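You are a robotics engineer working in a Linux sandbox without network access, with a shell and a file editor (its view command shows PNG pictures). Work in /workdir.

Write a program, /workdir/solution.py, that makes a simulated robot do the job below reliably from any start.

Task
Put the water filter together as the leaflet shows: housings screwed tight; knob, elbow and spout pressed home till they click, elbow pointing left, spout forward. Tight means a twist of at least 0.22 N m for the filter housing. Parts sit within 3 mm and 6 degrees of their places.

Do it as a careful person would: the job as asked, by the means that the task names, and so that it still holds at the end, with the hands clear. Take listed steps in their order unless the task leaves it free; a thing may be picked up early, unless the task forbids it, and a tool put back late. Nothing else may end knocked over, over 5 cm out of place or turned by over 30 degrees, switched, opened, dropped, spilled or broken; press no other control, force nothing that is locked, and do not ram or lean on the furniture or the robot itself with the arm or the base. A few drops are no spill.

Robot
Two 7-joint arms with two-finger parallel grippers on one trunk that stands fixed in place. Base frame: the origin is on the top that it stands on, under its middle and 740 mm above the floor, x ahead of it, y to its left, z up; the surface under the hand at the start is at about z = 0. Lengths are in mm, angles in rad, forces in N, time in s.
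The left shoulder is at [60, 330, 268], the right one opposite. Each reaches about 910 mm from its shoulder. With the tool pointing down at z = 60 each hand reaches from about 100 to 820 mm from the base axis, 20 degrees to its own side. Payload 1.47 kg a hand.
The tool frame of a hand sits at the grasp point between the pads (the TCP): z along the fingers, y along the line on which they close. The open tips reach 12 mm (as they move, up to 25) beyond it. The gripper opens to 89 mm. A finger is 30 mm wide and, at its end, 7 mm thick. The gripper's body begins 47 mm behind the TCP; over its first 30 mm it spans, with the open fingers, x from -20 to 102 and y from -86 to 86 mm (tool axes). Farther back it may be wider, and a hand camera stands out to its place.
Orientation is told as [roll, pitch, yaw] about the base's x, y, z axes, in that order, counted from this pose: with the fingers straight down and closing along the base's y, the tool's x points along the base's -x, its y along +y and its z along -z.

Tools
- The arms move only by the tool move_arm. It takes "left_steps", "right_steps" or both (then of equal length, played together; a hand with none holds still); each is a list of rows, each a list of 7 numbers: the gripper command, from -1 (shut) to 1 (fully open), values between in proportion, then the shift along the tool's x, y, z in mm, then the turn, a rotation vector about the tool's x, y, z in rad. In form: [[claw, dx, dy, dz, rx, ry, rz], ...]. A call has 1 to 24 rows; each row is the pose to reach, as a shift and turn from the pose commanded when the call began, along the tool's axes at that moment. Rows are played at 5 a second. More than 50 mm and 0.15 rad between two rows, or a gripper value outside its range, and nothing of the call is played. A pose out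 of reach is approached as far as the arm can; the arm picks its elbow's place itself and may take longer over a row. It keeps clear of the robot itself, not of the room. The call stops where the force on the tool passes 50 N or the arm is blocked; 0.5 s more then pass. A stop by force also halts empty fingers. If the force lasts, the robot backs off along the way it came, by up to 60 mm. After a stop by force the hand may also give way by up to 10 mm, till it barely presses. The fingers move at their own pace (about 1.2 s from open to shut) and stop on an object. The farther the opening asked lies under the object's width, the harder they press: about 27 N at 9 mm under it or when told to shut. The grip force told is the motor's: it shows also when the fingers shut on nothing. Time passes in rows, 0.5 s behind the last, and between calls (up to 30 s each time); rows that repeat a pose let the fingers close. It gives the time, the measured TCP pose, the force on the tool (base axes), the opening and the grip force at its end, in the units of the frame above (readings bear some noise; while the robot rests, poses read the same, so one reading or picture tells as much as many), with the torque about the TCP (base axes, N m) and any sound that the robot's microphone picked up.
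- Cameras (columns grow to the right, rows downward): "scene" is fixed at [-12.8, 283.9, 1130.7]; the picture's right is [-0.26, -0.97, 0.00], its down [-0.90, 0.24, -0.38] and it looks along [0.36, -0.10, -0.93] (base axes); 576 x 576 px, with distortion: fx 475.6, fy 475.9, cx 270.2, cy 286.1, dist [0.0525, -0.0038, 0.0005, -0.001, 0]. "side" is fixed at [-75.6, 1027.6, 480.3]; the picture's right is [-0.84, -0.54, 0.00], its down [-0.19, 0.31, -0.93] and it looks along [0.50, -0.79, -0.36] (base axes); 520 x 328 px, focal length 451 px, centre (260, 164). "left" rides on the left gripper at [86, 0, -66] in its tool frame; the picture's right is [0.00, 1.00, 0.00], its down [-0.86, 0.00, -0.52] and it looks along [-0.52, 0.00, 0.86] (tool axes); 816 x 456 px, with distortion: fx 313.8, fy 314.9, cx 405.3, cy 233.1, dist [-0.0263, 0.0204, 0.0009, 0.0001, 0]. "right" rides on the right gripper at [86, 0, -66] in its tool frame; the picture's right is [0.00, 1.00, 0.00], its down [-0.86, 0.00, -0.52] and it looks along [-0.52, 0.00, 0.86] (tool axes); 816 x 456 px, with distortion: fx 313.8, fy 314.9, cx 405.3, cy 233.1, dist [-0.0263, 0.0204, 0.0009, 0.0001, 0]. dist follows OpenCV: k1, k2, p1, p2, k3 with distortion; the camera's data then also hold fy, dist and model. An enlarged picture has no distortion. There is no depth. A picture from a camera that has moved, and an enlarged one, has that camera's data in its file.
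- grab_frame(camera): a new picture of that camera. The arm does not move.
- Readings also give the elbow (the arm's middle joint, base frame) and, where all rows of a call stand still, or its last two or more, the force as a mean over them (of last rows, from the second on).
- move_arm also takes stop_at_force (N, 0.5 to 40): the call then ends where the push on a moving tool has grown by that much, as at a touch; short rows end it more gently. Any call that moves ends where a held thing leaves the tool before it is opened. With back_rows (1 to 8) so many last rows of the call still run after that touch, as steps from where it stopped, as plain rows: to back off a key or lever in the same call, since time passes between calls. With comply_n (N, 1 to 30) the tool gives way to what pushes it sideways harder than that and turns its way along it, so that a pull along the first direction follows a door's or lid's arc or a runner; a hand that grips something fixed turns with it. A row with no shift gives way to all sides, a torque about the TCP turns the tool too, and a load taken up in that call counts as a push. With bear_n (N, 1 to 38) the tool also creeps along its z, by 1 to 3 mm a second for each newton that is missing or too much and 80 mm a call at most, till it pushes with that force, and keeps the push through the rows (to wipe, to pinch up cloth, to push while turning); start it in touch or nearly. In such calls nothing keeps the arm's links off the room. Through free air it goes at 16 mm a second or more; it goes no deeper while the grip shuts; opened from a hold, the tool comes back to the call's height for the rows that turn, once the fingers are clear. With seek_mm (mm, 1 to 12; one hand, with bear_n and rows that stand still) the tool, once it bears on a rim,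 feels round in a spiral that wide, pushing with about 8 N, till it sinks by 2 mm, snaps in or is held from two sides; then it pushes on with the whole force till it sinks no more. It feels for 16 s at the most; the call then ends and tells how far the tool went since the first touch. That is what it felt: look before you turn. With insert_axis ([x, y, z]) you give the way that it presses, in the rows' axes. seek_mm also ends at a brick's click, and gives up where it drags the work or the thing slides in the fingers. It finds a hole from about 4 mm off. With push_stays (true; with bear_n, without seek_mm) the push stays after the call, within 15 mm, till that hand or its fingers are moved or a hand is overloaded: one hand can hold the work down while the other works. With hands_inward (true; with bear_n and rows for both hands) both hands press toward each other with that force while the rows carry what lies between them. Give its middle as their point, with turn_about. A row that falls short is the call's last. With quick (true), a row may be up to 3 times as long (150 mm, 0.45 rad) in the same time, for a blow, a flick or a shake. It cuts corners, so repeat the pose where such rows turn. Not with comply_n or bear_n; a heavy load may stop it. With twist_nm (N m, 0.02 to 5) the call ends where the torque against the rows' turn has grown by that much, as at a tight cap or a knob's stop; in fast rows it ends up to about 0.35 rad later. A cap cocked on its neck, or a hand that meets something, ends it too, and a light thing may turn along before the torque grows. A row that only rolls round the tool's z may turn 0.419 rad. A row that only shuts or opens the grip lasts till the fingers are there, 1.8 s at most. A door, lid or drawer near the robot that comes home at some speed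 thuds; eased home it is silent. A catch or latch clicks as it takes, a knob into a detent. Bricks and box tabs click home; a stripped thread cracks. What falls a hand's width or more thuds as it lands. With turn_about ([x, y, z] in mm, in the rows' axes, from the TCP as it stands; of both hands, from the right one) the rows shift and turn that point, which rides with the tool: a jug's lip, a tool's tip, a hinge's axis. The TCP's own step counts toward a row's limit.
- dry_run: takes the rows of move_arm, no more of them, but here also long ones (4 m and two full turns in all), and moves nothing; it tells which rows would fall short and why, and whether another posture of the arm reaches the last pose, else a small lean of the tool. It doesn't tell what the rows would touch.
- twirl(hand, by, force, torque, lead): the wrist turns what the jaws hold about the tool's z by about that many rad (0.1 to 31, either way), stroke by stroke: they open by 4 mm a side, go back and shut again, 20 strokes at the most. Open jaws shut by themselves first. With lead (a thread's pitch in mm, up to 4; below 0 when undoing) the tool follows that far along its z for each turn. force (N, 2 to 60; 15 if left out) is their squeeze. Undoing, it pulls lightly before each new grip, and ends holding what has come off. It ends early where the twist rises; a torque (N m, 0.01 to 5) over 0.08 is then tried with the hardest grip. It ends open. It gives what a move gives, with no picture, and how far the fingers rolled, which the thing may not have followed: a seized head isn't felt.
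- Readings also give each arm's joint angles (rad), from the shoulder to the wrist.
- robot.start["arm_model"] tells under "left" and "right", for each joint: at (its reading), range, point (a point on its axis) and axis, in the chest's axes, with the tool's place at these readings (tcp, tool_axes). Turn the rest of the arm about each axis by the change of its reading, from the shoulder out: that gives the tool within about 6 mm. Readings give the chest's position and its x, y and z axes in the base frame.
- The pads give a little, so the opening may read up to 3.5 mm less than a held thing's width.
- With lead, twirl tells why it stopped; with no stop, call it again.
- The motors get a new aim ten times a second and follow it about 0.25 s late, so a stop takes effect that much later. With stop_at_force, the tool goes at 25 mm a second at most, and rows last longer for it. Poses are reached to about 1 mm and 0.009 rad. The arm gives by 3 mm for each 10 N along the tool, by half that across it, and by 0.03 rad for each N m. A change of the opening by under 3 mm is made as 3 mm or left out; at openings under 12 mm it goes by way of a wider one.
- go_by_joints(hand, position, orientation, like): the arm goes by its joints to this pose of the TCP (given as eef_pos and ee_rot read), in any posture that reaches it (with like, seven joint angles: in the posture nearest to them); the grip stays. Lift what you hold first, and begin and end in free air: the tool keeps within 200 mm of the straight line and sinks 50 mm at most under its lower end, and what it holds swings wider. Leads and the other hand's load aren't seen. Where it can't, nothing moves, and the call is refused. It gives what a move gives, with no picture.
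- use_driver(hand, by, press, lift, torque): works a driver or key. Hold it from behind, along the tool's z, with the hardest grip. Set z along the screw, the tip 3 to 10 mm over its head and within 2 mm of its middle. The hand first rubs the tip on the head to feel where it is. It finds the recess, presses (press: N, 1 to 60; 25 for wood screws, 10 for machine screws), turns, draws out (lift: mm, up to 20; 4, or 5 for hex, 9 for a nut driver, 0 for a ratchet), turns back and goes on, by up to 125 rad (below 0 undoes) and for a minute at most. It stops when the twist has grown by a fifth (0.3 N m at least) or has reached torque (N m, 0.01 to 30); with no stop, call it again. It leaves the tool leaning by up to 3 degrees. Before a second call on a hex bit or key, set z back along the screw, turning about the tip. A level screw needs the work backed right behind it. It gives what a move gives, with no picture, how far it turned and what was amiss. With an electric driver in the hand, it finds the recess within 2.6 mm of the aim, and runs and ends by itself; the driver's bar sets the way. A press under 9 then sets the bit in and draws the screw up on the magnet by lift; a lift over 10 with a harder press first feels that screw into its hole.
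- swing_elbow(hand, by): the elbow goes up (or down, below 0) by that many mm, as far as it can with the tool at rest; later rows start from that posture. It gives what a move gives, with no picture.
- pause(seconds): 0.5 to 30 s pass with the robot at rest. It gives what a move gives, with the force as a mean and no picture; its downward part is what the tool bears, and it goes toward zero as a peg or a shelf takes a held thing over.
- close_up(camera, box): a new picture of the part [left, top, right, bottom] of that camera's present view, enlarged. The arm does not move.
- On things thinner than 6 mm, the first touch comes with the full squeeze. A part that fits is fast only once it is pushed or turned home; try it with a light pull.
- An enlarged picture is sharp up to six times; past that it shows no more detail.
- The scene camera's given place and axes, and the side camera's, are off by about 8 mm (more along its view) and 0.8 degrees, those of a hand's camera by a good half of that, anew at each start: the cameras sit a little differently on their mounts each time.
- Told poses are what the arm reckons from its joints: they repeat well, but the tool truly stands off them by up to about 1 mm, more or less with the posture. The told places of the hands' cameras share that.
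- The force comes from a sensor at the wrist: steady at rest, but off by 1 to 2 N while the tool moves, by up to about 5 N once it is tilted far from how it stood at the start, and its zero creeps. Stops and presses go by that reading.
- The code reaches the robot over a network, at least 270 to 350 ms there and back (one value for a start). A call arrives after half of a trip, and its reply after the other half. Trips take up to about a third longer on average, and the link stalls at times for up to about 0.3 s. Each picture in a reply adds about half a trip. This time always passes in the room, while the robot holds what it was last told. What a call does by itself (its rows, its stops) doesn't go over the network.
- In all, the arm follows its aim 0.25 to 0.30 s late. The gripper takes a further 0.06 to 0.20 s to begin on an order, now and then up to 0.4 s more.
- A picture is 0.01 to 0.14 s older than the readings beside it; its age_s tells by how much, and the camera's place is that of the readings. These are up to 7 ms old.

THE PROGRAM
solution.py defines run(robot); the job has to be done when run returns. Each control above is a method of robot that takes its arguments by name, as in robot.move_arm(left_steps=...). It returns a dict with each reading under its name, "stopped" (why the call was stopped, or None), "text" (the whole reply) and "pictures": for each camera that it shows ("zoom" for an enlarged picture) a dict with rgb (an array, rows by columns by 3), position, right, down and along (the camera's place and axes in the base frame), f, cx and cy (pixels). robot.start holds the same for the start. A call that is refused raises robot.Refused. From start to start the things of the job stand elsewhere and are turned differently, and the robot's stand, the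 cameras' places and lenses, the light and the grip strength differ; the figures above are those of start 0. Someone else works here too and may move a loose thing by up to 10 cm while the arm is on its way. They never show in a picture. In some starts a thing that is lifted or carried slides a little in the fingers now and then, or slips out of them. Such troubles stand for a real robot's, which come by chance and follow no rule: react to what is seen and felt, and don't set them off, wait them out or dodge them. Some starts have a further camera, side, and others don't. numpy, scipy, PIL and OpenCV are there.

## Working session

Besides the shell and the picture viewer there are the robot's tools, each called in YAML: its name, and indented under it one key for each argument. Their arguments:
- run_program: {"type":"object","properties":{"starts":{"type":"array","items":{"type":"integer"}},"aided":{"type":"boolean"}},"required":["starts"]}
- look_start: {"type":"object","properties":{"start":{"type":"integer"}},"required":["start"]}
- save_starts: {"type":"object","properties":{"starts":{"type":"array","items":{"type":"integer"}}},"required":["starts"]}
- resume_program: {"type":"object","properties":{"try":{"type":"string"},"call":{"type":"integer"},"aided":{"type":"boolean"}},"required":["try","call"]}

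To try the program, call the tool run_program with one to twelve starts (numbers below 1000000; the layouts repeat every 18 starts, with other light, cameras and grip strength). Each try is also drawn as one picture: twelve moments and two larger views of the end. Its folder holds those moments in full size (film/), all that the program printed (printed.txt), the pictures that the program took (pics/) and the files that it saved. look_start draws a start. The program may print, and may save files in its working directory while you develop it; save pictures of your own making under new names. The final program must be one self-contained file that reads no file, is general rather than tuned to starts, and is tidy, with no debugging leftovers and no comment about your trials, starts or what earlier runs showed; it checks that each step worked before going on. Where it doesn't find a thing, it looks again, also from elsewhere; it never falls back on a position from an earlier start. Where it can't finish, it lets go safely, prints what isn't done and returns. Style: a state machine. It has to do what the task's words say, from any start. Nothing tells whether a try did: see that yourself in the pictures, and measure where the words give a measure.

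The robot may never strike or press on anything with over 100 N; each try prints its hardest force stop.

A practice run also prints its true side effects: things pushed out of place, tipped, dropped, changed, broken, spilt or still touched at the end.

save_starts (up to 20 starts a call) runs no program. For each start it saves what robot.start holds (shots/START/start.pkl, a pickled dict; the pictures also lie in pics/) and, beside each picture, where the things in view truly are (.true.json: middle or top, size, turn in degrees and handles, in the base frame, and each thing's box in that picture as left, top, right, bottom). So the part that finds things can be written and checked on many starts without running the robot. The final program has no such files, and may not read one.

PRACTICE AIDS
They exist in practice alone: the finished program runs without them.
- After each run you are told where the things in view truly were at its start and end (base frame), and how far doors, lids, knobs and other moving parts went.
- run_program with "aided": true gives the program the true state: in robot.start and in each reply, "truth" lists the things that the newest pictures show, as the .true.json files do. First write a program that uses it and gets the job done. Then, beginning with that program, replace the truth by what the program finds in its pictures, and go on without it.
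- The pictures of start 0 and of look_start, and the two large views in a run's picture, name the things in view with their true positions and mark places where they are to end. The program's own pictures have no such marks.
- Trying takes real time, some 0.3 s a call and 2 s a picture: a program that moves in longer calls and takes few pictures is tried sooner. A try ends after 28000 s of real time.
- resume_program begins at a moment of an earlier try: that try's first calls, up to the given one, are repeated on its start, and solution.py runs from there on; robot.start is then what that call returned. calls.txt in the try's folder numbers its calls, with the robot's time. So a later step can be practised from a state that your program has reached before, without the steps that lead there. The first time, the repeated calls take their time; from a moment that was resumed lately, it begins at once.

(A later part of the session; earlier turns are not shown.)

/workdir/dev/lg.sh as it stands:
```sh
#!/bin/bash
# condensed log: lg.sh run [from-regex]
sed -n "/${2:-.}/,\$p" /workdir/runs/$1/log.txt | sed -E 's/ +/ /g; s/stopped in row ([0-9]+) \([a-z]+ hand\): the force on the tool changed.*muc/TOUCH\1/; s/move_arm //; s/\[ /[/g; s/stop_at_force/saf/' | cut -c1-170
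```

```bash
cd /workdir/dev; ./lg.sh 039_start722 | cut -c1-220 | head -200
```

```text
[0 t0 cpu0] CALIBRATE left knob
 mount 4 m0.86 [1.1 0.7 -0.1] gains [[1.0, 1.0, 1.07], [1.0, 1.0, 1.0]]
 mount 4 m0.92 [-2.1 -0.8 -1.9] gains [[1.0, 1.0, 1.07], [1.0, 1.0, 0.99]]
[36 t62 cpu7] SURVEY left knob
 survey 1 12 views
 found wall [741. 0. 0.] [0. 0. 0.] True 
 found leaflet [548.5 180.5 -0.1] [-0. 0. -0.6] True 
 found base [455.6 -240.1 -0.9] [0. 0. -173.5] True 
 found tray [364.5 -534.8 0.3] [-0. 0. 5.6] True 
 found tray [347.7 44.8 -0. ] [0. 0. 178.5] True 
 found seal [349.5 98.8 12.9] [-0. 0. -0.] True 
 found seal [449.9 96.4 13. ] [-0. 0.2 0. ] True 
 found seal [249.5 101.1 13. ] [0.2 -0.1 0. ] True 
 found housing [97.8 -676.3 27.4] [1.4 89.7 85.1] False 
 found housing [459.9 -469.2 4. ] [0.4 -0.9 -0. ] True 
 found housing [359. -479.2 4.1] [-0.2 -0.4 -0. ] True 
 found sediment cartridge [445.7 -12.3 3.8] [0.3 0.3 0. ] True 
 found mineral cartridge [346.6 -9.8 3.9] [0.2 -0.5 0. ] True 
 found knob [238.8 -546.7 4.2] [0.2 0.2 0. ] False 
 found carbon cartridge [217.2 -7. 6. ] [-0.3 0.2 0. ] True 
 found elbow [367.4 -573.8 18.9] [0.2 -0.1 -83.6] True 
 found holder [368.6 -576.6 20.3] [-0. -0. -84.4] True 
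 found holder [468.3 -568.9 20.3] [-0. -0. -84.4] True 
 found spout [468.2 -565.7 19. ] [0.4 1.6 -84. ] True 
[76 t122 cpu46] MAKE_ROOM left knob
[76 t122 cpu50] INSPECT left knob
 closely 1 knob True [238.8 -546.7 4.2] [0.2 0.2 0. ] -> [239.2 -545.5 4.2] [-0. -0.7 -0. ] 
[85 t169 cpu52] CHOOSE right knob
 chose right knob [239.2 -545.5 4.2] [-0. -0.7 -0. ] grip cost 2.4 rise 26.0
[85 t169 cpu56] APPROACH right knob
 fit 2 find_again m0.66 n64 moved [-0.2 0. 0.3] [-0.1 0.1 -0. ] -> [238.9 -545.5 13.5] [-0.1 -0.6 -0. ]
 fit 3 find_again m0.74 n70 moved [0.2 0. 0.1] [-0.3 0.1 -0. ] -> [239.1 -545.5 13.6] [-0.5 -0.5 0. ]
[92 t182 cpu56] GRIP right knob
 #94 {'saf': 6} at [247.7 -545.7 33.2] op 39.2 F[-0.2 -0.6 0.1] T[0.1, -0.04, 0.01] 
 #95 {} at [247.7 -545.6 33.2] op 24.9 F[-0.2 -0.7 0. ] T[0.11, -0.03, 0.01] 
[97 t190 cpu56] CARRY right knob
 to base [408. -198.3 35. ] [0. -0. -38.5]
[99 t198 cpu57] ALIGN right knob
 fit 4 find_again m0.77 n220 moved [-1. -0.1 -0.6] [0.2 0.1 -0.1] -> [454.6 -240.2 -0.6] [-0.2 -0.1 -173.5]
 fit 5 fit_held m0.66 n64 moved [-0.2 0.1 0.2] [0.1 -0.1 0. ] -> [407.7 -198. 110.4] [0.1 -0.1 -38.7]
 #104 {'saf': 6} at [413.8 -204. 86.2] op 24.9 F[-0.2 -0.5 -0.1] T[0.09, -0.04, 0.01] 
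 fit 6 find_again m0.74 n190 moved [0.2 -0. -0.4] [0.2 0.1 0. ] -> [454.8 -240.3 -0.4] [-0.2 -0.1 -173.5]
 fit 7 fit_held m0.65 n63 moved [0. -0.1 -0. ] [0.3 0.3 -0. ] -> [407.2 -199.1 67.6] [0.1 0.8 -38.3]
 #109 {'saf': 6} at [413.9 -203.3 78.8] op 24.9 F[0.4 -0.4 -0.2] T[0.07, 0.04, 0.01] 
[109 t210 cpu57] PRESS right knob
 #110 {'saf': 5} at [414.5 -203. 73.7] op 24.9 F[-0.2 -0.6 0.4] T[0.08, -0.03, 0.02] TOUCH6 
 fit 8 fit_held m0.64 n62 moved [-0.1 0.1 0.1] [0. -0.1 0. ] -> [408. -198. 55.1] [0.2 0.3 -38.3]
 #113 {'bear_n': 9, 'seek_mm': 4} at [414.1 -204. 66.1] op 24.9 F[-0.2 -0.8 1.2] T[0.08, 0.0, 0.0] stopped in row 2 (right hand): it sank and bears again, or is held fro 
 #114 {'saf': 17} at [414.5 -204. 63.4] op 24.4 F[-0.1 -0.1 -1.8] T[0.03, -0.04, -0.02] TOUCH9 ['snap']
[115 t224 cpu57] RELEASE right knob
[118 t228 cpu57] VERIFY right knob
 fit 9 find_again m0.72 n243 moved [-0.1 -0.2 -0.5] [0.2 0.1 0. ] -> [454.8 -240.4 -0.5] [-0.2 -0. -173.5]
 fit 10 on_verify m0.69 n66 moved [0.6 0.2 0.2] [-0.1 0.5 0. ] -> [407.8 -198.6 44.9] [-0.3 0.5 -38.5]
[122 t232 cpu57] INSPECT right seal
[122 t232 cpu57] CHOOSE right seal
 chose right seal [449.9 96.4 13. ] [0.1 -0.1 150. ] grip cost 5.699999999999999 rise 19.0
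[122 t232 cpu63] APPROACH right seal
 fit 11 find_again m0.84 n80 moved [-2. 0.2 -0.3] [-0.2 0.1 0. ] -> [447.9 96.6 15.2] [0.3 -0.1 150. ]
 fit 12 find_again m0.83 n72 moved [-0.2 0.3 0.5] [0.2 0.1 -0. ] -> [447.8 96.9 15.7] [0.2 -0.2 150. ]
[129 t250 cpu64] GRIP right seal
 #131 {'saf': 6} at [436.9 73.8 42.5] op 20.7 F[0.5 -0.8 0.6] T[0.13, 0.08, 0.02] 
 #132 {} at [436.5 73.7 42.2] op 5.3 F[0.4 -0.8 0.4] T[0.13, 0.07, 0.03] 
[134 t258 cpu64] CARRY right seal
 #136 go_by_joints {} at [514.5 -250.9 144.6] op 0.0 F[0.1 -0.6 0.2] T[0.11, 0.01, 0.0] stopped (right hand): the held thing left the tool; the commanded pose 
carry: stopped (right hand): the held thing left the tool; the commanded pose is now the measured one
[136 t262 cpu64] RECOVER right seal
[139 t266 cpu64] SURVEY right seal
 survey 2 12 views
 found base [455.8 -240.5 -0.7] [-0.2 -0. -173. ] True 
 found housing [98.2 -675.8 27.6] [0.7 89.3 84.3] False 
 found housing [358.8 -478.9 4.2] [-0.1 -0.2 -0. ] True 
 found housing [460.1 -469.2 3.9] [0.4 -1.1 -0. ] True 
 found sediment cartridge [445.9 -11.3 3.9] [1. 0. -0.1] True 
 found mineral cartridge [346.5 -10.6 3.9] [-0.1 -0.4 -0. ] True 
 found carbon cartridge [216.8 -7. 5.9] [-0.4 0.4 -0. ] True 
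 found elbow [368.6 -573.6 19.5] [0.5 -0.2 -87.1] True 
 found spout [468.3 -565.5 19.6] [0.6 1.8 -84.1] True 
 found seal [349.3 98.9 13.6] [0.2 -0.1 -0. ] True 
 found seal [249.4 101.3 13.7] [0.6 -0.3 -0. ] True 
 found seal [554.4 -245.4 35.6] [-0.1 0.1 -173. ] True 
[180 t328 cpu71] MAKE_ROOM right seal
[180 t328 cpu71] INSPECT right seal
[180 t328 cpu71] CHOOSE right seal
 chose right seal [249.4 101.3 13.7] [0.5 -0.5 15. ] grip cost 5.699999999999999 rise 19.0
[180 t328 cpu79] APPROACH right seal
 fit 13 find_again m0.84 n82 moved [-1.8 0.9 -0.8] [-0.3 0.1 -0. ] -> [247.6 102.2 15.3] [0.2 -0.3 15. ]
 fit 14 find_again m0.81 n70 moved [0.5 0. 0.2] [-0. -0.1 -0. ] -> [248. 102.3 15.6] [0.2 -0.4 15. ]
[189 t356 cpu79] GRIP right seal
 #191 {'saf': 6} at [252.7 77.1 41.4] op 20.4 F[0.1 -0.3 0.3] T[0.04, -0.01, 0.01] 
 #192 {} at [253. 77.2 41.5] op 5.9 F[0.1 -0.1 0.7] T[0.05, -0.01, 0.0] 
[194 t363 cpu79] CARRY right seal
 to base [541.9 -244.2 31.3] [-0.1 0.2 -98. ]
[196 t367 cpu79] ALIGN right seal
 fit 15 find_again m0.72 n405 moved [-0.2 0.7 0.3] [0.1 -0.1 -0.5] -> [455.5 -239.8 0.3] [-0.1 0.1 -173.6]
 fit 16 fit_held m0.67 n47 moved [-0.3 -2.9 0.7] [-0.8 -0.2 0. ] -> [516.6 -243.5 120.4] [0. -0.4 -98.1]
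 #201 {'saf': 6} at [516.4 -236.9 102.4] op 5.9 F[0.4 0.1 0.3] T[-0.02, 0.06, 0.04] 
 fit 17 find_again m0.73 n384 moved [-0.5 -0. -0.1] [0.2 -0.1 -0. ] -> [455.1 -239.8 -0.1] [-0.2 0.1 -173.6]
 fit 18 fit_held m0.57 n41 moved [0.1 -0.3 -0.5] [-0.7 -0. 0. ] -> [515.8 -241.1 76.9] [0.4 -0.6 -98.6]
 #206 {'saf': 6} at [516. -236.4 94.4] op 5.9 F[0.1 0.3 0.6] T[-0.07, 0.02, 0.02] 
[206 t379 cpu80] DROP right seal
 #207 {'saf': 4} at [515.8 -236.5 79.4] op 5.9 F[0.1 0.3 0.8] T[-0.07, 0.01, 0.02] stopped in row 11 (right hand): the force on the tool changed by as mu 
 #212 {'saf': 14} at [541.2 -239.9 67.2] op 52.1 F[0.1 0. 0.4] T[-0.01, 0.02, 0.02] 
[212 t391 cpu80] RELEASE right seal
[214 t393 cpu80] VERIFY right seal
 fit 19 find_again m0.70 n403 moved [0.3 0. 0.2] [0.1 -0.1 0.1] -> [455.3 -239.8 0.2] [-0.1 0.1 -173.5]
 fit 20 on_verify m0.20 n14 moved [-0.9 -1.1 1.8] [-0.2 0.4 0. ] -> [540.3 -245.4 36.6] [-0.2 -0.1 -98.5]
[218 t397 cpu80] INSPECT right seal
 closely 21 seal True [541.3 -244.2 32.4] [0.1 0.1 -98.5] -> [537.7 -244.8 51.5] [30.6 0.6 -98.3] 
[227 t412 cpu81] CHOOSE right seal
 chose right seal [537.7 -244.8 51.5] [-0. 30.6 172.7] grip cost 5.699999999999999 rise 19.0
[227 t412 cpu87] APPROACH right seal
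 fit 22 find_again m0.71 n68 moved [0.4 0.4 -0.3] [-0. -0.2 0.1] -> [536.8 -244.2 53.4] [-0. 30.8 172.8]
 fit 23 find_again m0.57 n52 moved [-0.3 -0.7 0.6] [0.2 0.2 0.3] -> [536.6 -244.9 53.9] [-0.2 30.6 173. ]
[234 t430 cpu87] GRIP right seal
 #236 {'saf': 6} at [519. -269.1 76. ] op 19.9 F[0.3 -0.1 0.4] T[0.03, 0.05, 0.02] 
 #237 {} at [518.8 -269.1 75.7] op 0.0 F[0.5 0. 0.4] T[0.02, 0.08, 0.01] 
grip: the seal is not in the fingers
[237 t435 cpu87] RECOVER right seal
[240 t438 cpu87] SURVEY right seal
 #242 {} at [295.8 -617.8 341.4] op 88.8 F[0. -0.5 0.3] T[0.09, 0.0, 0.01] ['thud']
 survey 3 12 views
 found base [456. -239.6 -0.4] [-0.1 0.2 -173.1] True 
 found housing [98. -675.8 27.1] [0.6 89.2 84.2] False 
 found housing [359.3 -479.5 4.1] [-0.3 -0.4 -0. ] True 
 found housing [460. -469.3 4. ] [0.2 -1.1 -0.1] True 
 found sediment cartridge [445.5 -10.2 3.4] [1.5 0.4 0. ] True 
 found mineral cartridge [346.7 -10.6 3.8] [-0.2 -0.5 -0. ] True 
 found carbon cartridge [216.6 -7.1 5.7] [-0.3 0.7 -0. ] True 
 found elbow [368. -573.9 19.3] [0.3 -0.3 -85.6] True 
 found spout [469.1 -565.1 19.2] [0.8 1.9 -83.7] True 
 found seal [349.5 98.9 13.7] [0.1 -0.1 -0. ] True 
 found seal [559.7 -242.4 38.6] [-0.2 0.2 -173. ] True 
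 found seal [329.2 -589.6 4.2] [0. -0.2 0. ] True 
[281 t502 cpu96] MAKE_ROOM right seal
[281 t502 cpu96] INSPECT right seal
[281 t502 cpu96] CHOOSE right seal
 chose right seal [349.5 98.9 13.7] [0.2 -0. -30. ] grip cost 5.699999999999999 rise 19.0
[281 t502 cpu101] APPROACH right seal
 fit 24 find_again m0.79 n82 moved [-1.6 0.8 -0.5] [0. -0. 0.] -> [347.9 99.6 15.7] [0.2 -0. -30. ]
 fit 25 find_again m0.66 n64 moved [0.3 -0.2 0.4] [-0.1 -0.7 -0. ] -> [348.2 99.5 16.1] [0.5 -0.7 -30. ]
[290 t528 cpu101] GRIP right seal
 #292 {'saf': 6} at [336.2 76.5 41.5] op 20.7 F[0.2 0.2 0.6] T[0.0, 0.04, 0.0] 
 #293 {} at [336.1 76.5 41.6] op 5.3 F[0.3 -0.1 0.8] T[0.0, 0.04, -0.01] 
[295 t536 cpu101] CARRY right seal
 to base [541.9 -243.5 31.9] [0. 0.2 -143.1]
[297 t540 cpu102] ALIGN right seal
 fit 26 find_again m0.71 n383 moved [-1. -0.6 -0.6] [-0. -0. -0.5] -> [455. -240.2 -0.6] [0. 0. -173.6]
 fit 27 fit_held m0.62 n56 moved [1.2 1. 0.6] [0.4 -0.4 0. ] -> [527.7 -220.9 120.6] [0. 0.6 -143. ]
 #302 {'saf': 6} at [523.1 -226.2 101.3] op 5.3 F[0.1 -0.4 0.1] T[0.08, 0.0, -0.01] 
 fit 28 find_again m0.67 n281 moved [0. -0.2 -0.6] [0.1 -0.1 0. ] -> [455.1 -240.4 -0.6] [-0.1 0.1 -173.6]
 fit 29 fit_held m0.54 n50 moved [0. 0.1 0. ] [0.2 0.1 0. ] -> [525.6 -223.8 76.4] [-0.2 0.7 -143.6]
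 #307 {'saf': 6} at [523.2 -225.4 93.5] op 5.3 F[0. -0.7 0.2] T[0.11, -0.02, 0.0] 
[307 t552 cpu102] DROP right seal
 #308 {'saf': 4} at [523.4 -225.4 80.6] op 5.3 F[-0.4 -0.3 0.4] T[0.07, -0.06, 0.0] stopped in row 10 (right hand): the force on the tool changed by as mu 
 #313 {'saf': 14} at [540.7 -247.7 71. ] op 52.9 F[-1.4 -2.1 9. ] T[-0.19, -0.22, -0.01] 
[313 t564 cpu102] RELEASE right seal
[315 t566 cpu102] VERIFY right seal
 fit 30 find_again m0.71 n332 moved [-0.5 0.6 -0.3] [0. -0. -0.] -> [454.6 -239.8 -0.3] [-0. 0. -173.6]
 fit 31 on_verify m0.04 n4 moved [-1.1 0.2 2.6] [0.2 1. 0. ] -> [539.5 -244.1 36.8] [-0.8 -0.7 -143.6]
[319 t570 cpu102] INSPECT right seal
 closely 32 seal True [540.6 -244.3 31.7] [0. 0. -143.6] -> [536.5 -239.5 50. ] [-11.4 -33.1 3.5] 
[328 t583 cpu104] CHOOSE right seal
 chose right seal [536.5 -239.5 50. ] [-0. -34.8 -16.8] grip cost 5.699999999999999 rise 19.0
[328 t583 cpu109] APPROACH right seal
 fit 33 find_again m0.66 n70 moved [0.1 -0.3 -0.8] [0. 0. 0.5] -> [535.2 -239.3 51.2] [0. -34.7 -16.3]
 fit 34 find_again m0.71 n63 moved [0.2 -0.1 1. ] [-0.3 -0.4 -0.5] -> [535.4 -239.4 52.3] [-0.2 -35.2 -16.6]
[335 t598 cpu109] GRIP right seal
 #337 {'saf': 6} at [526.4 -209.4 75.6] op 19.9 F[0.1 0.4 0.6] T[-0.02, 0.04, -0.01] TOUCH4 
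 #339 {} at [526.4 -209.5 76.8] op 0.0 F[0.7 0.4 0.5] T[-0.05, 0.1, -0.03] 
grip: the seal is not in the fingers
[339 t604 cpu109] RECOVER right seal
[342 t608 cpu109] SURVEY right seal
 survey 4 12 views
 found base [455.7 -240.2 -0.4] [-0. 0.1 -173.2] True 
 found housing [97.5 -676.2 26.9] [0.6 89.1 84. ] False 
 found housing [358.9 -479.6 4.1] [-0.2 -0.3 -0. ] True 
 found housing [460.2 -469.6 3.9] [0.2 -1.1 -0.1] True 
 found sediment cartridge [445.5 -10.3 3.3] [1.9 0.4 -0. ] True 
 found mineral cartridge [346.6 -10.6 3.8] [-0.2 -0.5 -0. ] True 
 found carbon cartridge [216.8 -7.2 6.1] [-0.3 0.6 -0. ] True 
 found elbow [367.3 -574.2 18.6] [0.5 -0.4 -84. ] True 
 found spout [468.7 -565.7 18.9] [0.6 1.8 -84. ] True 
 found seal [329. -590. 4.2] [0.1 -0.3 0. ] True 
 found seal [535.7 -237. 49.3] [0.2 -35. -13.7] False 
 found seal [559.8 -242.5 41.4] [-0.1 -0. -173. ] True 
[383 t670 cpu116] MAKE_ROOM right seal
[383 t670 cpu116] INSPECT right seal
 closely 35 seal True [535.7 -237. 49.3] [0.2 -35. -13.7] -> [534.4 -238.3 48.7] [-0.5 -32. -14.3] 
[393 t693 cpu117] CHOOSE right seal
[393 t693 cpu122] NUDGE right seal
 #397 {'saf': 5} at [328.7 -589.3 45.2] op 0.0 F[0.5 0.1 0.1] T[0.0, 0.06, 0.01] 
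 #398 {'saf': 3} at [329.4 -589.8 28.6] op 0.0 F[0.1 0. 0.6] T[0.07, 0.04, 0.01] stopped in row 14 (right hand): the force on the tool changed by as mu 
 #400 {'saf': 20} at [288.7 -573.8 28.4] op 0.0 F[3.9 -1.2 4.1] T[0.07, -0.02, 0.02] 
[401 t722 cpu124] INSPECT right seal
 closely 36 seal True [288.7 -573.8 4.2] [0.1 -0.3 0. ] -> [290. -576.6 4.9] [0. 0.1 0. ] 
 closely 37 seal True [559.8 -242.5 41.4] [-0.1 -0. -173. ] -> [557.7 -243.6 45.3] [-0.2 6.3 -0. ] 
 closely 38 seal True [534.4 -238.3 48.7] [-0.5 -32. -14.3] -> [534.5 -238.2 48.8] [-0.3 -31.5 -14.1] 
[430 t774 cpu128] CHOOSE right seal
[430 t774 cpu134] NUDGE right seal
 #433 {'saf': 5} at [289.4 -576.4 46.2] op 0.0 F[0.3 -0.2 -0.4] T[0.06, 0.04, 0.02] 
```

```bash
cd /workdir/dev; cat pa_job.py
```

```text
# --------------------------------------------------------------------------------------
# The job
# --------------------------------------------------------------------------------------


class State(enum.Enum):
    CALIBRATE, SURVEY, MAKE_ROOM, INSPECT, CHOOSE, NUDGE, APPROACH, GRIP, DRAG, CARRY, ALIGN, TAP = range(12)
    PRESS, TAMP, DROP, SLIDE, SCREW, SET_DOWN, RELEASE, VERIFY, RECOVER, GIVE_UP, PARK, DONE = range(12, 24)


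@dataclass(eq=False)
class Goal:
    """Where a part is to go, in the frame of its host: the filter, a holder or the floor."""

    kind: Kind
    places: list            # any of them will do
    entry: float            # how far above its place the part first meets the host
    fasten: State
    stop: float = 0.0       # how far above its place the hand brings it


def step(kind, seat, entry, fasten, stop=0.0):
    return Goal(kind, spins(kind, seat), entry, fasten, stop)


STEPS = [
    step(KNOB, frame((*STEM, 36)), 10, State.PRESS),
    *(step(SEAL, frame((*port, 32)), 30, State.DROP, stop=14) for port in PORTS.values()),
    *(step(CARTRIDGES[name], frame((*port, 46)), 16, State.SLIDE) for name, port in PORTS.items()),
    *(step(HOUSING, frame((*port, 36.5)), 95.5, State.SCREW) for port in PORTS.values()),
    step(ELBOW, frame((*INLET, 48)) @ turn(Z, np.pi), 14, State.PRESS),
    step(SPOUT, frame((*OUTLET, 48)) @ turn(Z, -np.pi / 2), 14, State.PRESS),
]

# Where the left hand's camera looks over the table from: x, y, z, yaw, slant; the right one's are mirrored.
STATIONS = [(300, 680, 430, 1.5, 0.3), (300, 600, 430, 1.5, 0.3), (380, 500, 430, 1.5, 0.6),
            (380, 100, 430, 1.0, 0.3), (440, 300, 430, 0.0, 0.6), (380, 200, 430, -1.0, 0.3)]
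FURTHER_STATIONS = [(240, 520, 380, 0.5, 0.3), (420, 600, 380, 0.0, 0.5), (420, 400, 400, -0.3, 0.0),
                    (280, 150, 380, -0.5, 0.3), (400, 40, 400, -0.4, 0.5)]

# The ways by which the bare base may be slid to make room for the hand; the short ones first.
SHIFTS = [0 * X] + [way * turn(Z, np.pi + angle)[:3, 0]
                    for way in (20, 30, 38) for angle in (0, 0.8, -0.8, 1.6, -1.6, 2.4, -2.4, 3.1)]


def with_part(assembly, done):
    """The filter once a step is done."""
    seat = done.places[0]
    return replace(assembly, edges=assembly.edges + moved_shape(seat, done.kind.edges if done.kind is not SEAL else []),
                   solids=assembly.solids + moved(seat, done.kind.solids))


def station_pose(arm, x, y, z, yaw, slant):
    return looking_from((x, y * arm.side, z), yaw * arm.side, slant)


def looking_from(eye, yaw, slant):
    """The tool's pose that has the camera at the eye and the fingers slanting toward the heading yaw."""
    return frame(eye) @ turn(Z, yaw + np.pi) @ turn(Y, slant) @ DOWN @ frame(-CAMERA_MOUNT[:3, 3])


class Job:
    MOST_SETBACKS = 12      # in one step
    TIGHT = 0.45            # N m
    LEAD = 0.48             # mm that a housing sinks for a rad

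    def __init__(self, robot):
        readings = dict(robot.start)
        self.robot = robot
        self.sounds = []            # of the push fits, in this step
        places = [picture["position"] for name, picture in readings["pictures"].items() if name in ("scene", "side")]
        cameras = [post(60, z - 60, z + 60, x, y) for x, y, z in places]
        self.arms = [Arm(robot, name, readings, self.sounds, cameras) for name in ("left", "right")]
        self.room = Room([post(70, 0, 330, *arm.linkage.shoulder[:2]) for arm in self.arms] + cameras)
        self.steps = list(STEPS)    # those still to do
        self.setbacks = 0           # in this step
        self.failures = collections.Counter()       # of each arm and grip, in this step
        self.snags = []             # the tool's poses that the fingers did not get to, in this step
        self.is_tight = False       # whether this step's housing was felt to be
        self.misfits = 0            # how often the part has failed to go in since it was picked up
        self.trouble = None         # where something last went wrong
        self.shift = None           # by which the base is slid, once that is decided
        self.arm = self.arms[0]     # the arm at work
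        self.part = self.grip = None
        self.held = None            # the held part's pose in the tool's frame
        self.host = self.goal = None
        self.place = None           # the one of the goal's places that was chosen

    def run(self, state=State.CALIBRATE):
        while state is not State.DONE:
            try:
                state = getattr(self, "on_" + state.name.lower())()
            except (Setback, self.robot.Refused) as setback:
                print(f"{state.name.lower()}: {setback}")
                state = {State.GIVE_UP: State.PARK, State.PARK: State.DONE}.get(state, State.RECOVER)
                self.setbacks += 1
                self.failures[self.arm, self.grip] += 1

    # ---- What is known ----

    @property
    def step(self):
        return self.steps[0]

    @property
    def seat(self):
        return self.room.base.pose @ self.step.places[0]

    def is_base_known(self):
        return self.room.base is not None and self.room.base.is_sure

    def offsets(self, pose):
        """How far a part stands beside its seat, how far above it, and by what angle it leans or points astray."""
        offset = inverse(self.seat) @ pose
        angle = np.arccos(min(offset[2, 2], 1)) if self.step.kind.is_round else abs(rotvec(offset)[2])
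        return np.hypot(*offset[:2, 3]), offset[2, 3], angle

    def is_placed(self, pose):
        beside, above, angle = self.offsets(pose)
        return beside < 2.8 and abs(above) < (4 if self.step.fasten is State.PRESS else 2.8) and angle < 0.09

    def is_fastened(self):
        if self.step.fasten is State.PRESS:
            return self.sounds[-1:] in (["snap"], ["click"])
        return self.is_tight or self.step.fasten is not State.SCREW

    def has_entered(self, pose):
        """Whether the fitting already guides a part at this pose."""
        beside, above, _ = self.offsets(pose)
        play, upright = (9, 0.97) if self.step.kind is HOUSING else (4, 0.99)
        return self.step.kind is not SEAL and beside < play and -5 < above < self.step.entry - 4 and pose[2, 2] > upright

    def is_lined_up(self, pose):
        """Whether a part at this pose only needs pressing home."""
        leeway = min(0.03 + 0.008 * self.setbacks, 0.07)
        return self.has_entered(pose) and (self.step.kind.is_round or self.offsets(pose)[2] < leeway)

    def may_swing(self):
        """Whether the held part would swing between the fingers if it were slid about on a rim."""
        return self.part.kind is SPOUT or self.grip.point[0] != 0

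    def over_place(self, height, beside=(0, 0)):
        """The tool's pose that has the held part this high over its place."""
        return raised(self.host.pose @ self.place @ frame((*beside, 0)), height) @ inverse(self.held)

    def height_left(self):
        return self.arm.aim[2, 3] - self.over_place(0)[2, 3]

    def tip_offset(self, tool):
        """How far the held part's tip is beside its hole with the tool at this pose."""
        return apply(inverse(self.host.pose @ self.place) @ tool @ self.held, -self.goal.entry * Z)[:2]

    def holds(self, arm):
        return arm is self.arm and self.held is not None

    def has_lost_part(self):
        return self.held is not None and abs(self.arm.opening - self.grip.width) > 4

    def obstacles(self, arm, solids):
        """What an arm has to keep clear of: these solids and the other arm, out of the way."""
        return Solids(solids + [solid for other in self.arms if other is not arm for solid in other.solids(other.parked)])

    def riding_points(self, arm):
        points = hand_skin(round(arm.opening))
        return np.r_[points, apply(self.held, self.part.kind.skin)] if self.holds(arm) else points

    # ---- Planning ----

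    def penalty(self, arm, grip):
        return 4 * self.failures[arm, grip] ** 2

    def rate_pick(self, arm, grip, part, others):
        """The merit of taking a part from among the other solids, and the part's pose that goes with it."""
        places, sights = spins(part.kind, part.pose), part.skin[::5]
        places = [place for place in places if all(distance(place @ grip.tool, snag) > 25 for snag in self.snags)] or places
        merit, index = best_place(arm, part.kind, grip, places, self.obstacles(arm, others), lambda _: sights, 110)
        return merit - self.penalty(arm, grip), places[index or 0]

    def rate_put(self, arm, grip, host, goal, others):
        """The merit of bringing a part to a goal among the other solids, and the place that goes with it."""
        if grip.is_makeshift and host.kind is not FLOOR:
            return -np.inf, goal.places[0]
        places = [raised(host.pose @ place, goal.stop + 8 * grip.is_makeshift) for place in goal.places]
        obstacles = self.obstacles(arm, others + off_axis(host.solids, places[0]))
        marks = apply(host.pose, np.reshape(host.kind.marks, (-1, 3)))
        stroke = STROKE if goal.fasten is State.SCREW and grip.is_straight else 0.0
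        merit, index = best_place(arm, goal.kind, grip, places, obstacles,
                                  lambda place: marks if len(marks) else place[None, :3, 3],
                                  goal.entry + 55 - goal.stop, stroke)
        return merit, goal.places[index or 0]

    def ways_to_pick(self, parts, give):
        """The merits, poses, arms, grips and parts of all picks, if the fingers may brush things by give."""
        picks = [(*self.rate_pick(arm, grip, part, slimmed(self.room.solids(without=[part]), give)), arm, grip, part)
                 for part in parts for arm in self.arms for grip in GRIPS[part.kind]]
        return sorted((pick for pick in picks if pick[0] > -np.inf), key=lambda pick: -pick[0])

    def ways_to_fit(self, base, goal, others):
        """The arms and grips that have room to do a step on the filter."""
        choice = [grip for grip in GRIPS[goal.kind] if grip.is_straight or goal.fasten is not State.SCREW]
        return ((arm, grip) for grip in choice for arm in self.arms
                if grip.cost < 10 and self.rate_put(arm, grip, base, goal, others)[0] > -np.inf)

    def ways_to_finish(self, part):
        """The options for a part that stands in its fitting; a push fit that is lined up is best tamped."""
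        kind = part.kind
        choice = [grip for grip in GRIPS[kind] if grip.is_straight or kind is not HOUSING]
        if self.is_lined_up(part.pose):
            choice += TAMPS.get(kind, [])
        for arm, grip in itertools.product(self.arms, choice):
            merit, place = self.best_destination(arm, grip, part, [(self.room.base, self.step)])[:2]
            upright = self.room.base.pose @ place if kind.is_round else levelled(part.pose)
            lean = turn(np.cross(upright[:3, 2], part.pose[:3, 2]), kind is HOUSING)
            yield (merit - self.penalty(arm, grip) + 12 * (grip.width == 0),
                   arm, grip, part, frame(part.pose[:3, 3], (lean @ upright)[:3, :3]))

    def ways_to_nudge(self, part):
        """The arms, grips, tool poses and shifts for sliding a low, round part into the open; the best first."""
        points, others = part.skin, self.room.solids(without=[part])
        if np.ptp(points[:, 2]) > 65 or self.has_entered(part.pose) or not part.kind.is_round:
            return
        top = np.r_[part.middle[:2], points[:, 2].max()]
        options = [(*self.rate_pick(arm, grip, Thing(SPOT, frame(top)), others), arm, grip)
                   for arm in self.arms for grip in NUDGES]
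        options = sorted((option for option in options if option[0] > -np.inf), key=lambda option: -option[0])
        walls = Solids([replace(solid, is_floor=False)
                        for solid in self.room.covers([part], self.room.floor_height(part.middle))])
        least = min(walls.gap(points), 0) - 2.5
        shifts = [way * turn(Z, yaw)[:3, 0] for way in (25, 45, 70) for yaw in all_round(16)]
        for shift in sorted(shifts, key=lambda shift: 0.2 * np.linalg.norm(shift) - walls.gap(points + shift)):
            if all(walls.gap(points + step) > least for step in spaced(0 * X, shift, 8)):
                for _, pose, arm, grip in options:
                    if best_place(arm, SPOT, grip, [frame(shift) @ pose], self.obstacles(arm, others),
                                  lambda _: top[None], 110)[0] > -np.inf:
                        yield arm, grip, pose @ grip.tool, shift

    def has_room(self, pose):
        """Whether every step could be done with the base at this pose; a part in a holder has to come straight."""
        base, others = Thing(BASE, pose), self.room.fixed_solids()
        for goal in self.steps:
            parts = self.room.all(goal.kind) if goal.kind in HOLDERS else []
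            if not any(all(self.rate_pick(arm, grip, part, others)[0] > -np.inf for part in parts)
                       for arm, grip in self.ways_to_fit(base, goal, others)):
                return False
            base.kind = with_part(base.kind, goal)
        return True

    def floor_goals(self, part, arms):
        """For each way that a part can be laid down, the floor and a goal with free places on it."""
        kind, spots = part.kind, self.room.free_spots(part, arms)
        for rest in kind.rests + kind.leans:
            if rest[2, 2] > -0.5 and spots:
                places = [frame(spot) @ turn(Z, yaw) @ place for spot in spots for yaw in all_round(12)
                          for place in spins(kind, rest, 1 if rest[2, 2] > 0.5 else 2)]
                yield [(Thing(FLOOR, frame()), Goal(kind, places, 0, State.SET_DOWN))]

    def destinations(self, part, arm):
        """Lists of hosts and goals for a part: its seat, then places from which it can be taken to an earlier one."""
        kind, earlier = part.kind, [(self.room.base, self.step)]
        yield earlier
        ways = list(self.ways_to_fit(*earlier[0], self.room.solids(without=[part, self.room.base])))
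        fitters = [fitter for fitter, _ in ways] or [arm]
        obstacles = {each: self.obstacles(each, self.room.solids(without=[part])) for each in self.arms}

        def is_handy(pose):
            return any(best_place(each, kind, grip, spins(kind, pose, 12), obstacles[each],
                                  lambda place: place[None, :3, 3], 110)[0] > -np.inf for each, grip in ways)

        stages = list(self.floor_goals(part, {arm, arm if arm in fitters else fitters[0]}))
        if kind in HOLDERS:
            stages.insert(0, [(holder, Goal(kind, [turn(Z, yaw) for yaw in all_round(8)], 14, State.SLIDE))
                              for holder in self.room.free_holders(part)])
        for stage in stages:
            choice = []
            for host, goal in stage:
                if places := list(itertools.islice((place for place in goal.places if is_handy(host.pose @ place)), 48)):
< truncated lines 279-582 >
            return State.APPROACH
        return State.INSPECT

    def on_inspect(self):
        """Have a close look at the step's parts where it matters how they lie and that is not sure."""
        for part in self.room.all(self.step.kind):
            if not part.is_sure:
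                views = self.look_round(part.middle, 170, box_corners(part.skin.min(0) - 30, part.skin.max(0) + 30))
                if views and not self.room.find_closely(part, views, self.step):
                    self.trouble = None
                    raise Setback(f"the {part.kind.name} is not where it was")
        return State.CHOOSE

    def on_choose(self):
        """Choose the part, the arm and the grip: straight to the seat if it can be, else to a better place first."""
        kind = self.step.kind
        parts, self.misfits = self.room.all(kind), 0
        for self.part in parts:
            if self.is_fastened() and self.is_placed(self.part.pose):
                self.room.things.remove(self.part)
                return self.next_step()
            if self.has_entered(self.part.pose) and self.take_up(self.ways_to_finish(self.part)):
                return State.APPROACH
        picks = self.ways_to_pick(parts, 0) or self.ways_to_pick(parts, 2.5)
        if all(self.failures[arm, grip] > 1 for *_, arm, grip, _ in picks) and any(map(any, map(self.ways_to_nudge, parts))):
            self.failures.clear()
            return State.NUDGE
        destinations = {(part, arm): self.destinations(part, arm) for *_, arm, _, part in picks}
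        for stage in range(4):
            choices, options = {key: next(lists, []) for key, lists in destinations.items()}, []
            for merit, pose, arm, grip, part in picks:
                if sum(option[0] > merit + AMPLE + 9 - grip.cost for option in options) < 3:
                    options.append((merit + self.best_destination(arm, grip, part, choices[part, arm])[0],
                                    arm, grip, part, pose))
            if self.take_up(options):
                return State.APPROACH
        return State.NUDGE

    def on_nudge(self):
        """Slide a part that is hemmed in, under the shut fingertips, to where the hand has room to take it."""
        kind, self.trouble = self.step.kind, None
        parts = self.room.all(kind)
        if not parts:
            self.room.phantoms.clear()
        for part in parts:
            self.room.mistrust(part)
        for part in parts:
            for arm, self.grip, tool, shift in self.ways_to_nudge(part):
                self.change_to(arm)
                self.part = None
                self.travel(arm, raised(tool, 110))
                arm.set_opening(0)
                self.lower(raised(tool, 12), 5, 12)
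                if not self.lower(raised(tool, -22), 3, 1.5):
                    raise Setback(f"the {kind.name} is not where it was")
                self.go(raised(arm.aim, -1.8))
                self.lower(frame(shift) @ arm.aim, 20, 3)
                part.pose = frame((arm.pose - tool)[:3, 3] * (1, 1, 0)) @ part.pose
                self.go(raised(arm.aim, 90))
                return self.once_more()
        raise Setback(f"there is no room to take the {kind.name}" if parts else f"no {kind.name} is to be seen")

    def on_approach(self):
        """Come down to the part in two stages, finding it anew at each."""
        part, arm = self.part, self.arm
        is_lying = abs(part.pose[2, 2]) < 0.9
        twist = 0.15 * (is_lying or not part.kind.is_round and not self.has_entered(part.pose))
        self.trouble = part.middle
        self.travel(arm, self.grip.lookout(part.kind, part.pose))
        arm.set_opening(self.grip.width + SPARE)
        view = arm.look(box_corners(part.skin.min(0) - 15, part.skin.max(0) + 15))
        self.find_again(part, view, (10, 10, 3, 0.03, 0.03, twist))
        self.go(backed(part.pose @ self.grip.tool, self.grip.way_out(part.kind)))
        if self.grip.width == 0:
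            return State.TAMP
        self.find_again(part, arm.look(part.skin), (4, 4, 3, 0.04, 0.04, twist / 2), least=0.28)
        return State.GRIP

    def on_grip(self):
        arm, part = self.arm, self.part
        goal = part.pose @ self.grip.tool
        self.go(backed(goal, self.grip.way_out(part.kind) - 6))
        touched = self.lower(goal, 6, 4)
        if distance(arm.pose, goal) > 4:
            self.snags.append(goal)
            raise Setback(f"the fingers do not get to the {part.kind.name}")
        if touched:
            self.go(raised(arm.aim, 0.5))
        arm.set_opening(0)
        if arm.opening > self.grip.width + 2:
            raise Setback(f"the fingers hold more than the {part.kind.name}")
        self.held = inverse(self.grip.tool)
        self.check_hold()
        if part is self.room.base:
            return State.DRAG
        self.room.things.remove(part)
        if self.has_entered(part.pose):
            self.host, self.goal = self.room.base, self.step
            self.place = max(self.step.places, key=lambda place: (self.host.pose @ place)[:3, 0] @ part.pose[:3, 0])
            return self.step.fasten
        self.go(raised(arm.aim, 20), step=8)
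        self.go(raised(arm.aim, 35))
        return State.CARRY

    def on_drag(self):
        self.go(frame(self.shift) @ self.arm.aim, step=3)
        self.let_go()
        self.go(raised(self.arm.aim, 50))
        self.host = self.room.base
        self.find_host(12)
        return State.INSPECT

    def on_carry(self):
        """Bring the part over its seat; one that has twice failed to go in is put down, to be taken anew."""
        self.carry(itertools.islice(self.destinations(self.part, self.arm), int(self.misfits >= 2), None))
        return State.ALIGN

    def on_align(self):
        """Find the host and the part in the fingers, from high up and again just over the place."""
        self.misfits += 1
        if self.part.kind is SPOUT and self.host.kind is not FLOOR:
            self.find_host(12)
            self.measure_hold(slide=1)
            return State.TAP
        for way, height in ((12, 12), (3, 4)):
            self.find_host(way)
            self.measure_hold()
            if self.lower(self.over_place(self.goal.entry + height), 6, 5):
                break
        return State.TAP if self.may_swing() and self.host.kind is not FLOOR else self.goal.fasten

    def on_tap(self):
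        """Find the plug's hole by taps, each where it is likeliest.

        The first tap is meant for the rim, and tells how low the part hangs in the fingers.
        """
        arm, kind, entry, misses = self.arm, self.part.kind, self.goal.entry, []
        self.lower(self.over_place(entry + (18 if kind is SPOUT else 5), beside=(5.5, 5.5)), 6, 5)
        if not self.lower(self.over_place(entry - 12, beside=(5.5, 5.5)), 3, 1.5):
            raise Setback(f"the {kind.name} does not meet the rim")
        spots = np.array(list(itertools.product(np.linspace(-5, 5, 41), repeat=2)))
        while len(misses) < 20:
            if not misses or self.height_left() > entry + 1:
                self.held = inverse(arm.pose) @ raised(arm.pose @ self.held, entry - self.height_left())
            self.go(raised(arm.aim, 3))
            if len(misses) % 5 == 0 and kind is SPOUT and self.goal is self.step:
                self.sight_socket()
            elif len(misses) % 5 == 0:
                self.measure_hold(slide=0.3)
            odds = -np.sum((spots / (2.0, 1.5)) ** 2, 1)
            for miss in misses:
                odds -= 4 * np.exp(-np.sum((spots - self.tip_offset(miss)) ** 2, 1) / 0.8)
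            self.go(self.over_place(entry + 2.5, beside=spots[odds.argmax()]))
            self.sink(entry - 8, 3)
            if self.height_left() < entry - 0.8:
                self.sink(entry - 8, 6)
            if self.height_left() < entry - 4.5:
                self.measure_hold(slide=0.3)
                if np.linalg.norm(self.tip_offset(arm.pose)) > 8:
                    raise Setback(f"the {kind.name} has gone down beside the hole")
                return self.goal.fasten
            misses.append(arm.pose)
        raise Setback(f"the {kind.name} does not find the hole")

    def on_press(self):
        """Press the knob, elbow or spout home till it clicks.

        Once home, a part turns no more; so the elbow, which the fingers hide, is first left to be looked at,
        and so is a spout that they hold from the side.
        """
        kind = self.part.kind
        may_be_astray = kind is ELBOW or kind is SPOUT and abs(self.grip.tool[1, 1]) < 0.9
        self.insert(3)
        if not kind.is_round:
            self.point_home()
        if not may_be_astray or self.is_lined_up(self.part.pose):
            for force, way in ((17, 3), (24, 1), (31, 1))[:3 if kind is SPOUT else 2]:
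                if self.push_home(force, way):
                    break
        return State.RELEASE

    def on_tamp(self):
        """Press a part home from above, with the shut fingertips."""
        self.host, self.goal, self.place = self.room.base, self.step, self.step.places[0]
        self.arm.set_opening(0)
        self.go(raised(self.part.pose @ self.grip.tool, 6))
        self.push_home(32, 12)
        self.go(raised(self.arm.aim, 10))
        return State.RELEASE

    def on_drop(self):
        """Let the seal fall round the boss, then push it down with a finger on either side."""
        self.lower(self.over_place(self.goal.stop), 4, 2)
        if self.height_left() > self.goal.stop + 8:
            raise Setback("the seal does not come down to the boss")
        astride = frame((self.host.pose @ self.place)[:3, :3] @ -self.grip.point * (1, 1, 0)) @ self.over_place(6.5)
        self.held = None
        self.arm.set_opening(15)
        self.go(raised(self.arm.aim, 26))
        self.go(raised(astride, 32))
        self.arm.set_opening(52)
        self.lower(astride, 14, 2.5)
        if self.arm.aim[2, 3] > astride[2, 3] + 4:
            raise Setback("the seal does not go down round the boss")
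        return State.RELEASE

    def on_slide(self):
        """Lower a cartridge down its spigot, or a part into a holder, till it stands."""
        self.insert(2)
        if not self.lower(raised(self.arm.aim, -10), 4, 1.2):
            raise Setback(f"the {self.part.kind.name} met nothing to stand on")
        return State.RELEASE

    def on_screw(self):
        """Set the housing on its thread, turn it down stroke by stroke, then tighten it in small steps."""
        arm = self.arm
        self.set_on_thread()
        if not self.grip.is_straight:
            self.let_go()
            return State.CHOOSE
        start = frame((arm.pose @ self.held)[:3, 3], levelled(self.host.pose @ self.place)[:3, :3]) @ self.grip.tool
        self.held, turned = inverse(self.grip.tool), 0.0
        while turned < 22:
            arm.set_opening(self.grip.width + 10)
            arm.go(raised(start, -self.LEAD * min(turned, 13)))
            zero = arm.read("torque")[2]
            arm.set_opening(0)
            self.check_hold()
            before = arm.pose
            stopped = arm.play([(0, 0, self.LEAD * angle, 0, 0, angle) for angle in np.linspace(0, STROKE, 9)[1:]],
                               bear_n=4, twist_nm=0.1)
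            stroke = rotvec(inverse(before) @ arm.pose)[2]
            turned += stroke
            if stopped and stroke < STROKE - 0.3:
                self.is_tight = self.tighten(zero)
                if self.is_tight:
                    return State.RELEASE
                turned += 0.35
        raise Setback("the housing does not get tight")

    def on_set_down(self):
        if not self.lower(self.over_place(-22), 4, 1.5):
            raise Setback(f"the {self.part.kind.name} met nothing to stand on")
        return State.RELEASE

    def on_release(self):
        self.let_go()
        self.room.put(self.part, self.host.pose @ self.place)
        self.part.is_sure = not self.grip.is_makeshift
        self.go(raised(self.arm.aim, 35))
        return State.VERIFY if self.goal is self.step else self.once_more()

    def on_verify(self):
        """See that the part sits in its place; where one view does not tell so, it is inspected."""
        part = self.part
        self.find_host(3)
        part.pose = self.host.pose @ self.place
        if self.is_fastened():
            view = self.arm.look(box_corners(part.skin.min(0) - 10, part.skin.max(0) + 10))
            found = fit_middle(part.kind, part.pose, (3, 3, 5, 0.08, 0.08, 0.15 * (not part.kind.is_round)),
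                               [view.behind(self.room.covers(without=[part]))])
            if found.merit > 0.25 and self.is_placed(found.pose):
                self.room.things.remove(part)
                return self.next_step()
        part.is_sure = False
        self.failures[self.arm, self.grip] += 1
        return self.once_more()

    def once_more(self):
        self.setbacks += 1
        return State.INSPECT if self.setbacks <= self.MOST_SETBACKS else State.GIVE_UP

    def next_step(self):
        base = self.room.base
        base.kind = self.room.assembly = with_part(base.kind, self.steps.pop(0))
        self.setbacks, self.trouble, self.is_tight, self.snags = 0, None, False, []
        self.sounds.clear()
        self.failures.clear()
        return State.INSPECT if self.steps else State.PARK

    def on_recover(self):
        """Get the hand clear; try again with a part that is still well held, else look at things anew."""
        arm = self.arm
        if self.setbacks > self.MOST_SETBACKS:
            return State.GIVE_UP
        if self.held is not None:
            pose = arm.pose @ self.held
            if self.has_lost_part() or self.part is self.room.base or self.has_entered(pose):
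                self.trouble = pose[:3, 3] * (1, 1, 0) + 20 * Z
                self.let_go()
        elif self.part and self.grip and distance(arm.pose, self.part.pose @ self.grip.tool) < 40:
            self.let_go()
        if arm.pose[2, 3] < 240:
            arm.go(raised(arm.aim, 40))
        if self.room.table is None:
            return State.CALIBRATE
        return State.CARRY if self.held is not None and self.is_base_known() else State.SURVEY

    def on_give_up(self):
        """Put down what is held."""
        print("Not done:", ", ".join(goal.kind.name for goal in self.steps))
        if self.held is not None:
            if not self.has_lost_part() and not self.has_entered(self.arm.pose @ self.held):
                with contextlib.suppress(Setback, self.robot.Refused):
                    self.carry(self.floor_goals(self.part, [self.arm]))
                self.arm.go(raised(self.arm.aim, -self.arm.aim[2, 3]), step=4, stop_at_force=4)
            self.let_go()
        return State.PARK

    def on_park(self):
        for arm in self.arms:
            self.park(arm)
        return State.DONE


def run(robot):
    Job(robot).run()
```

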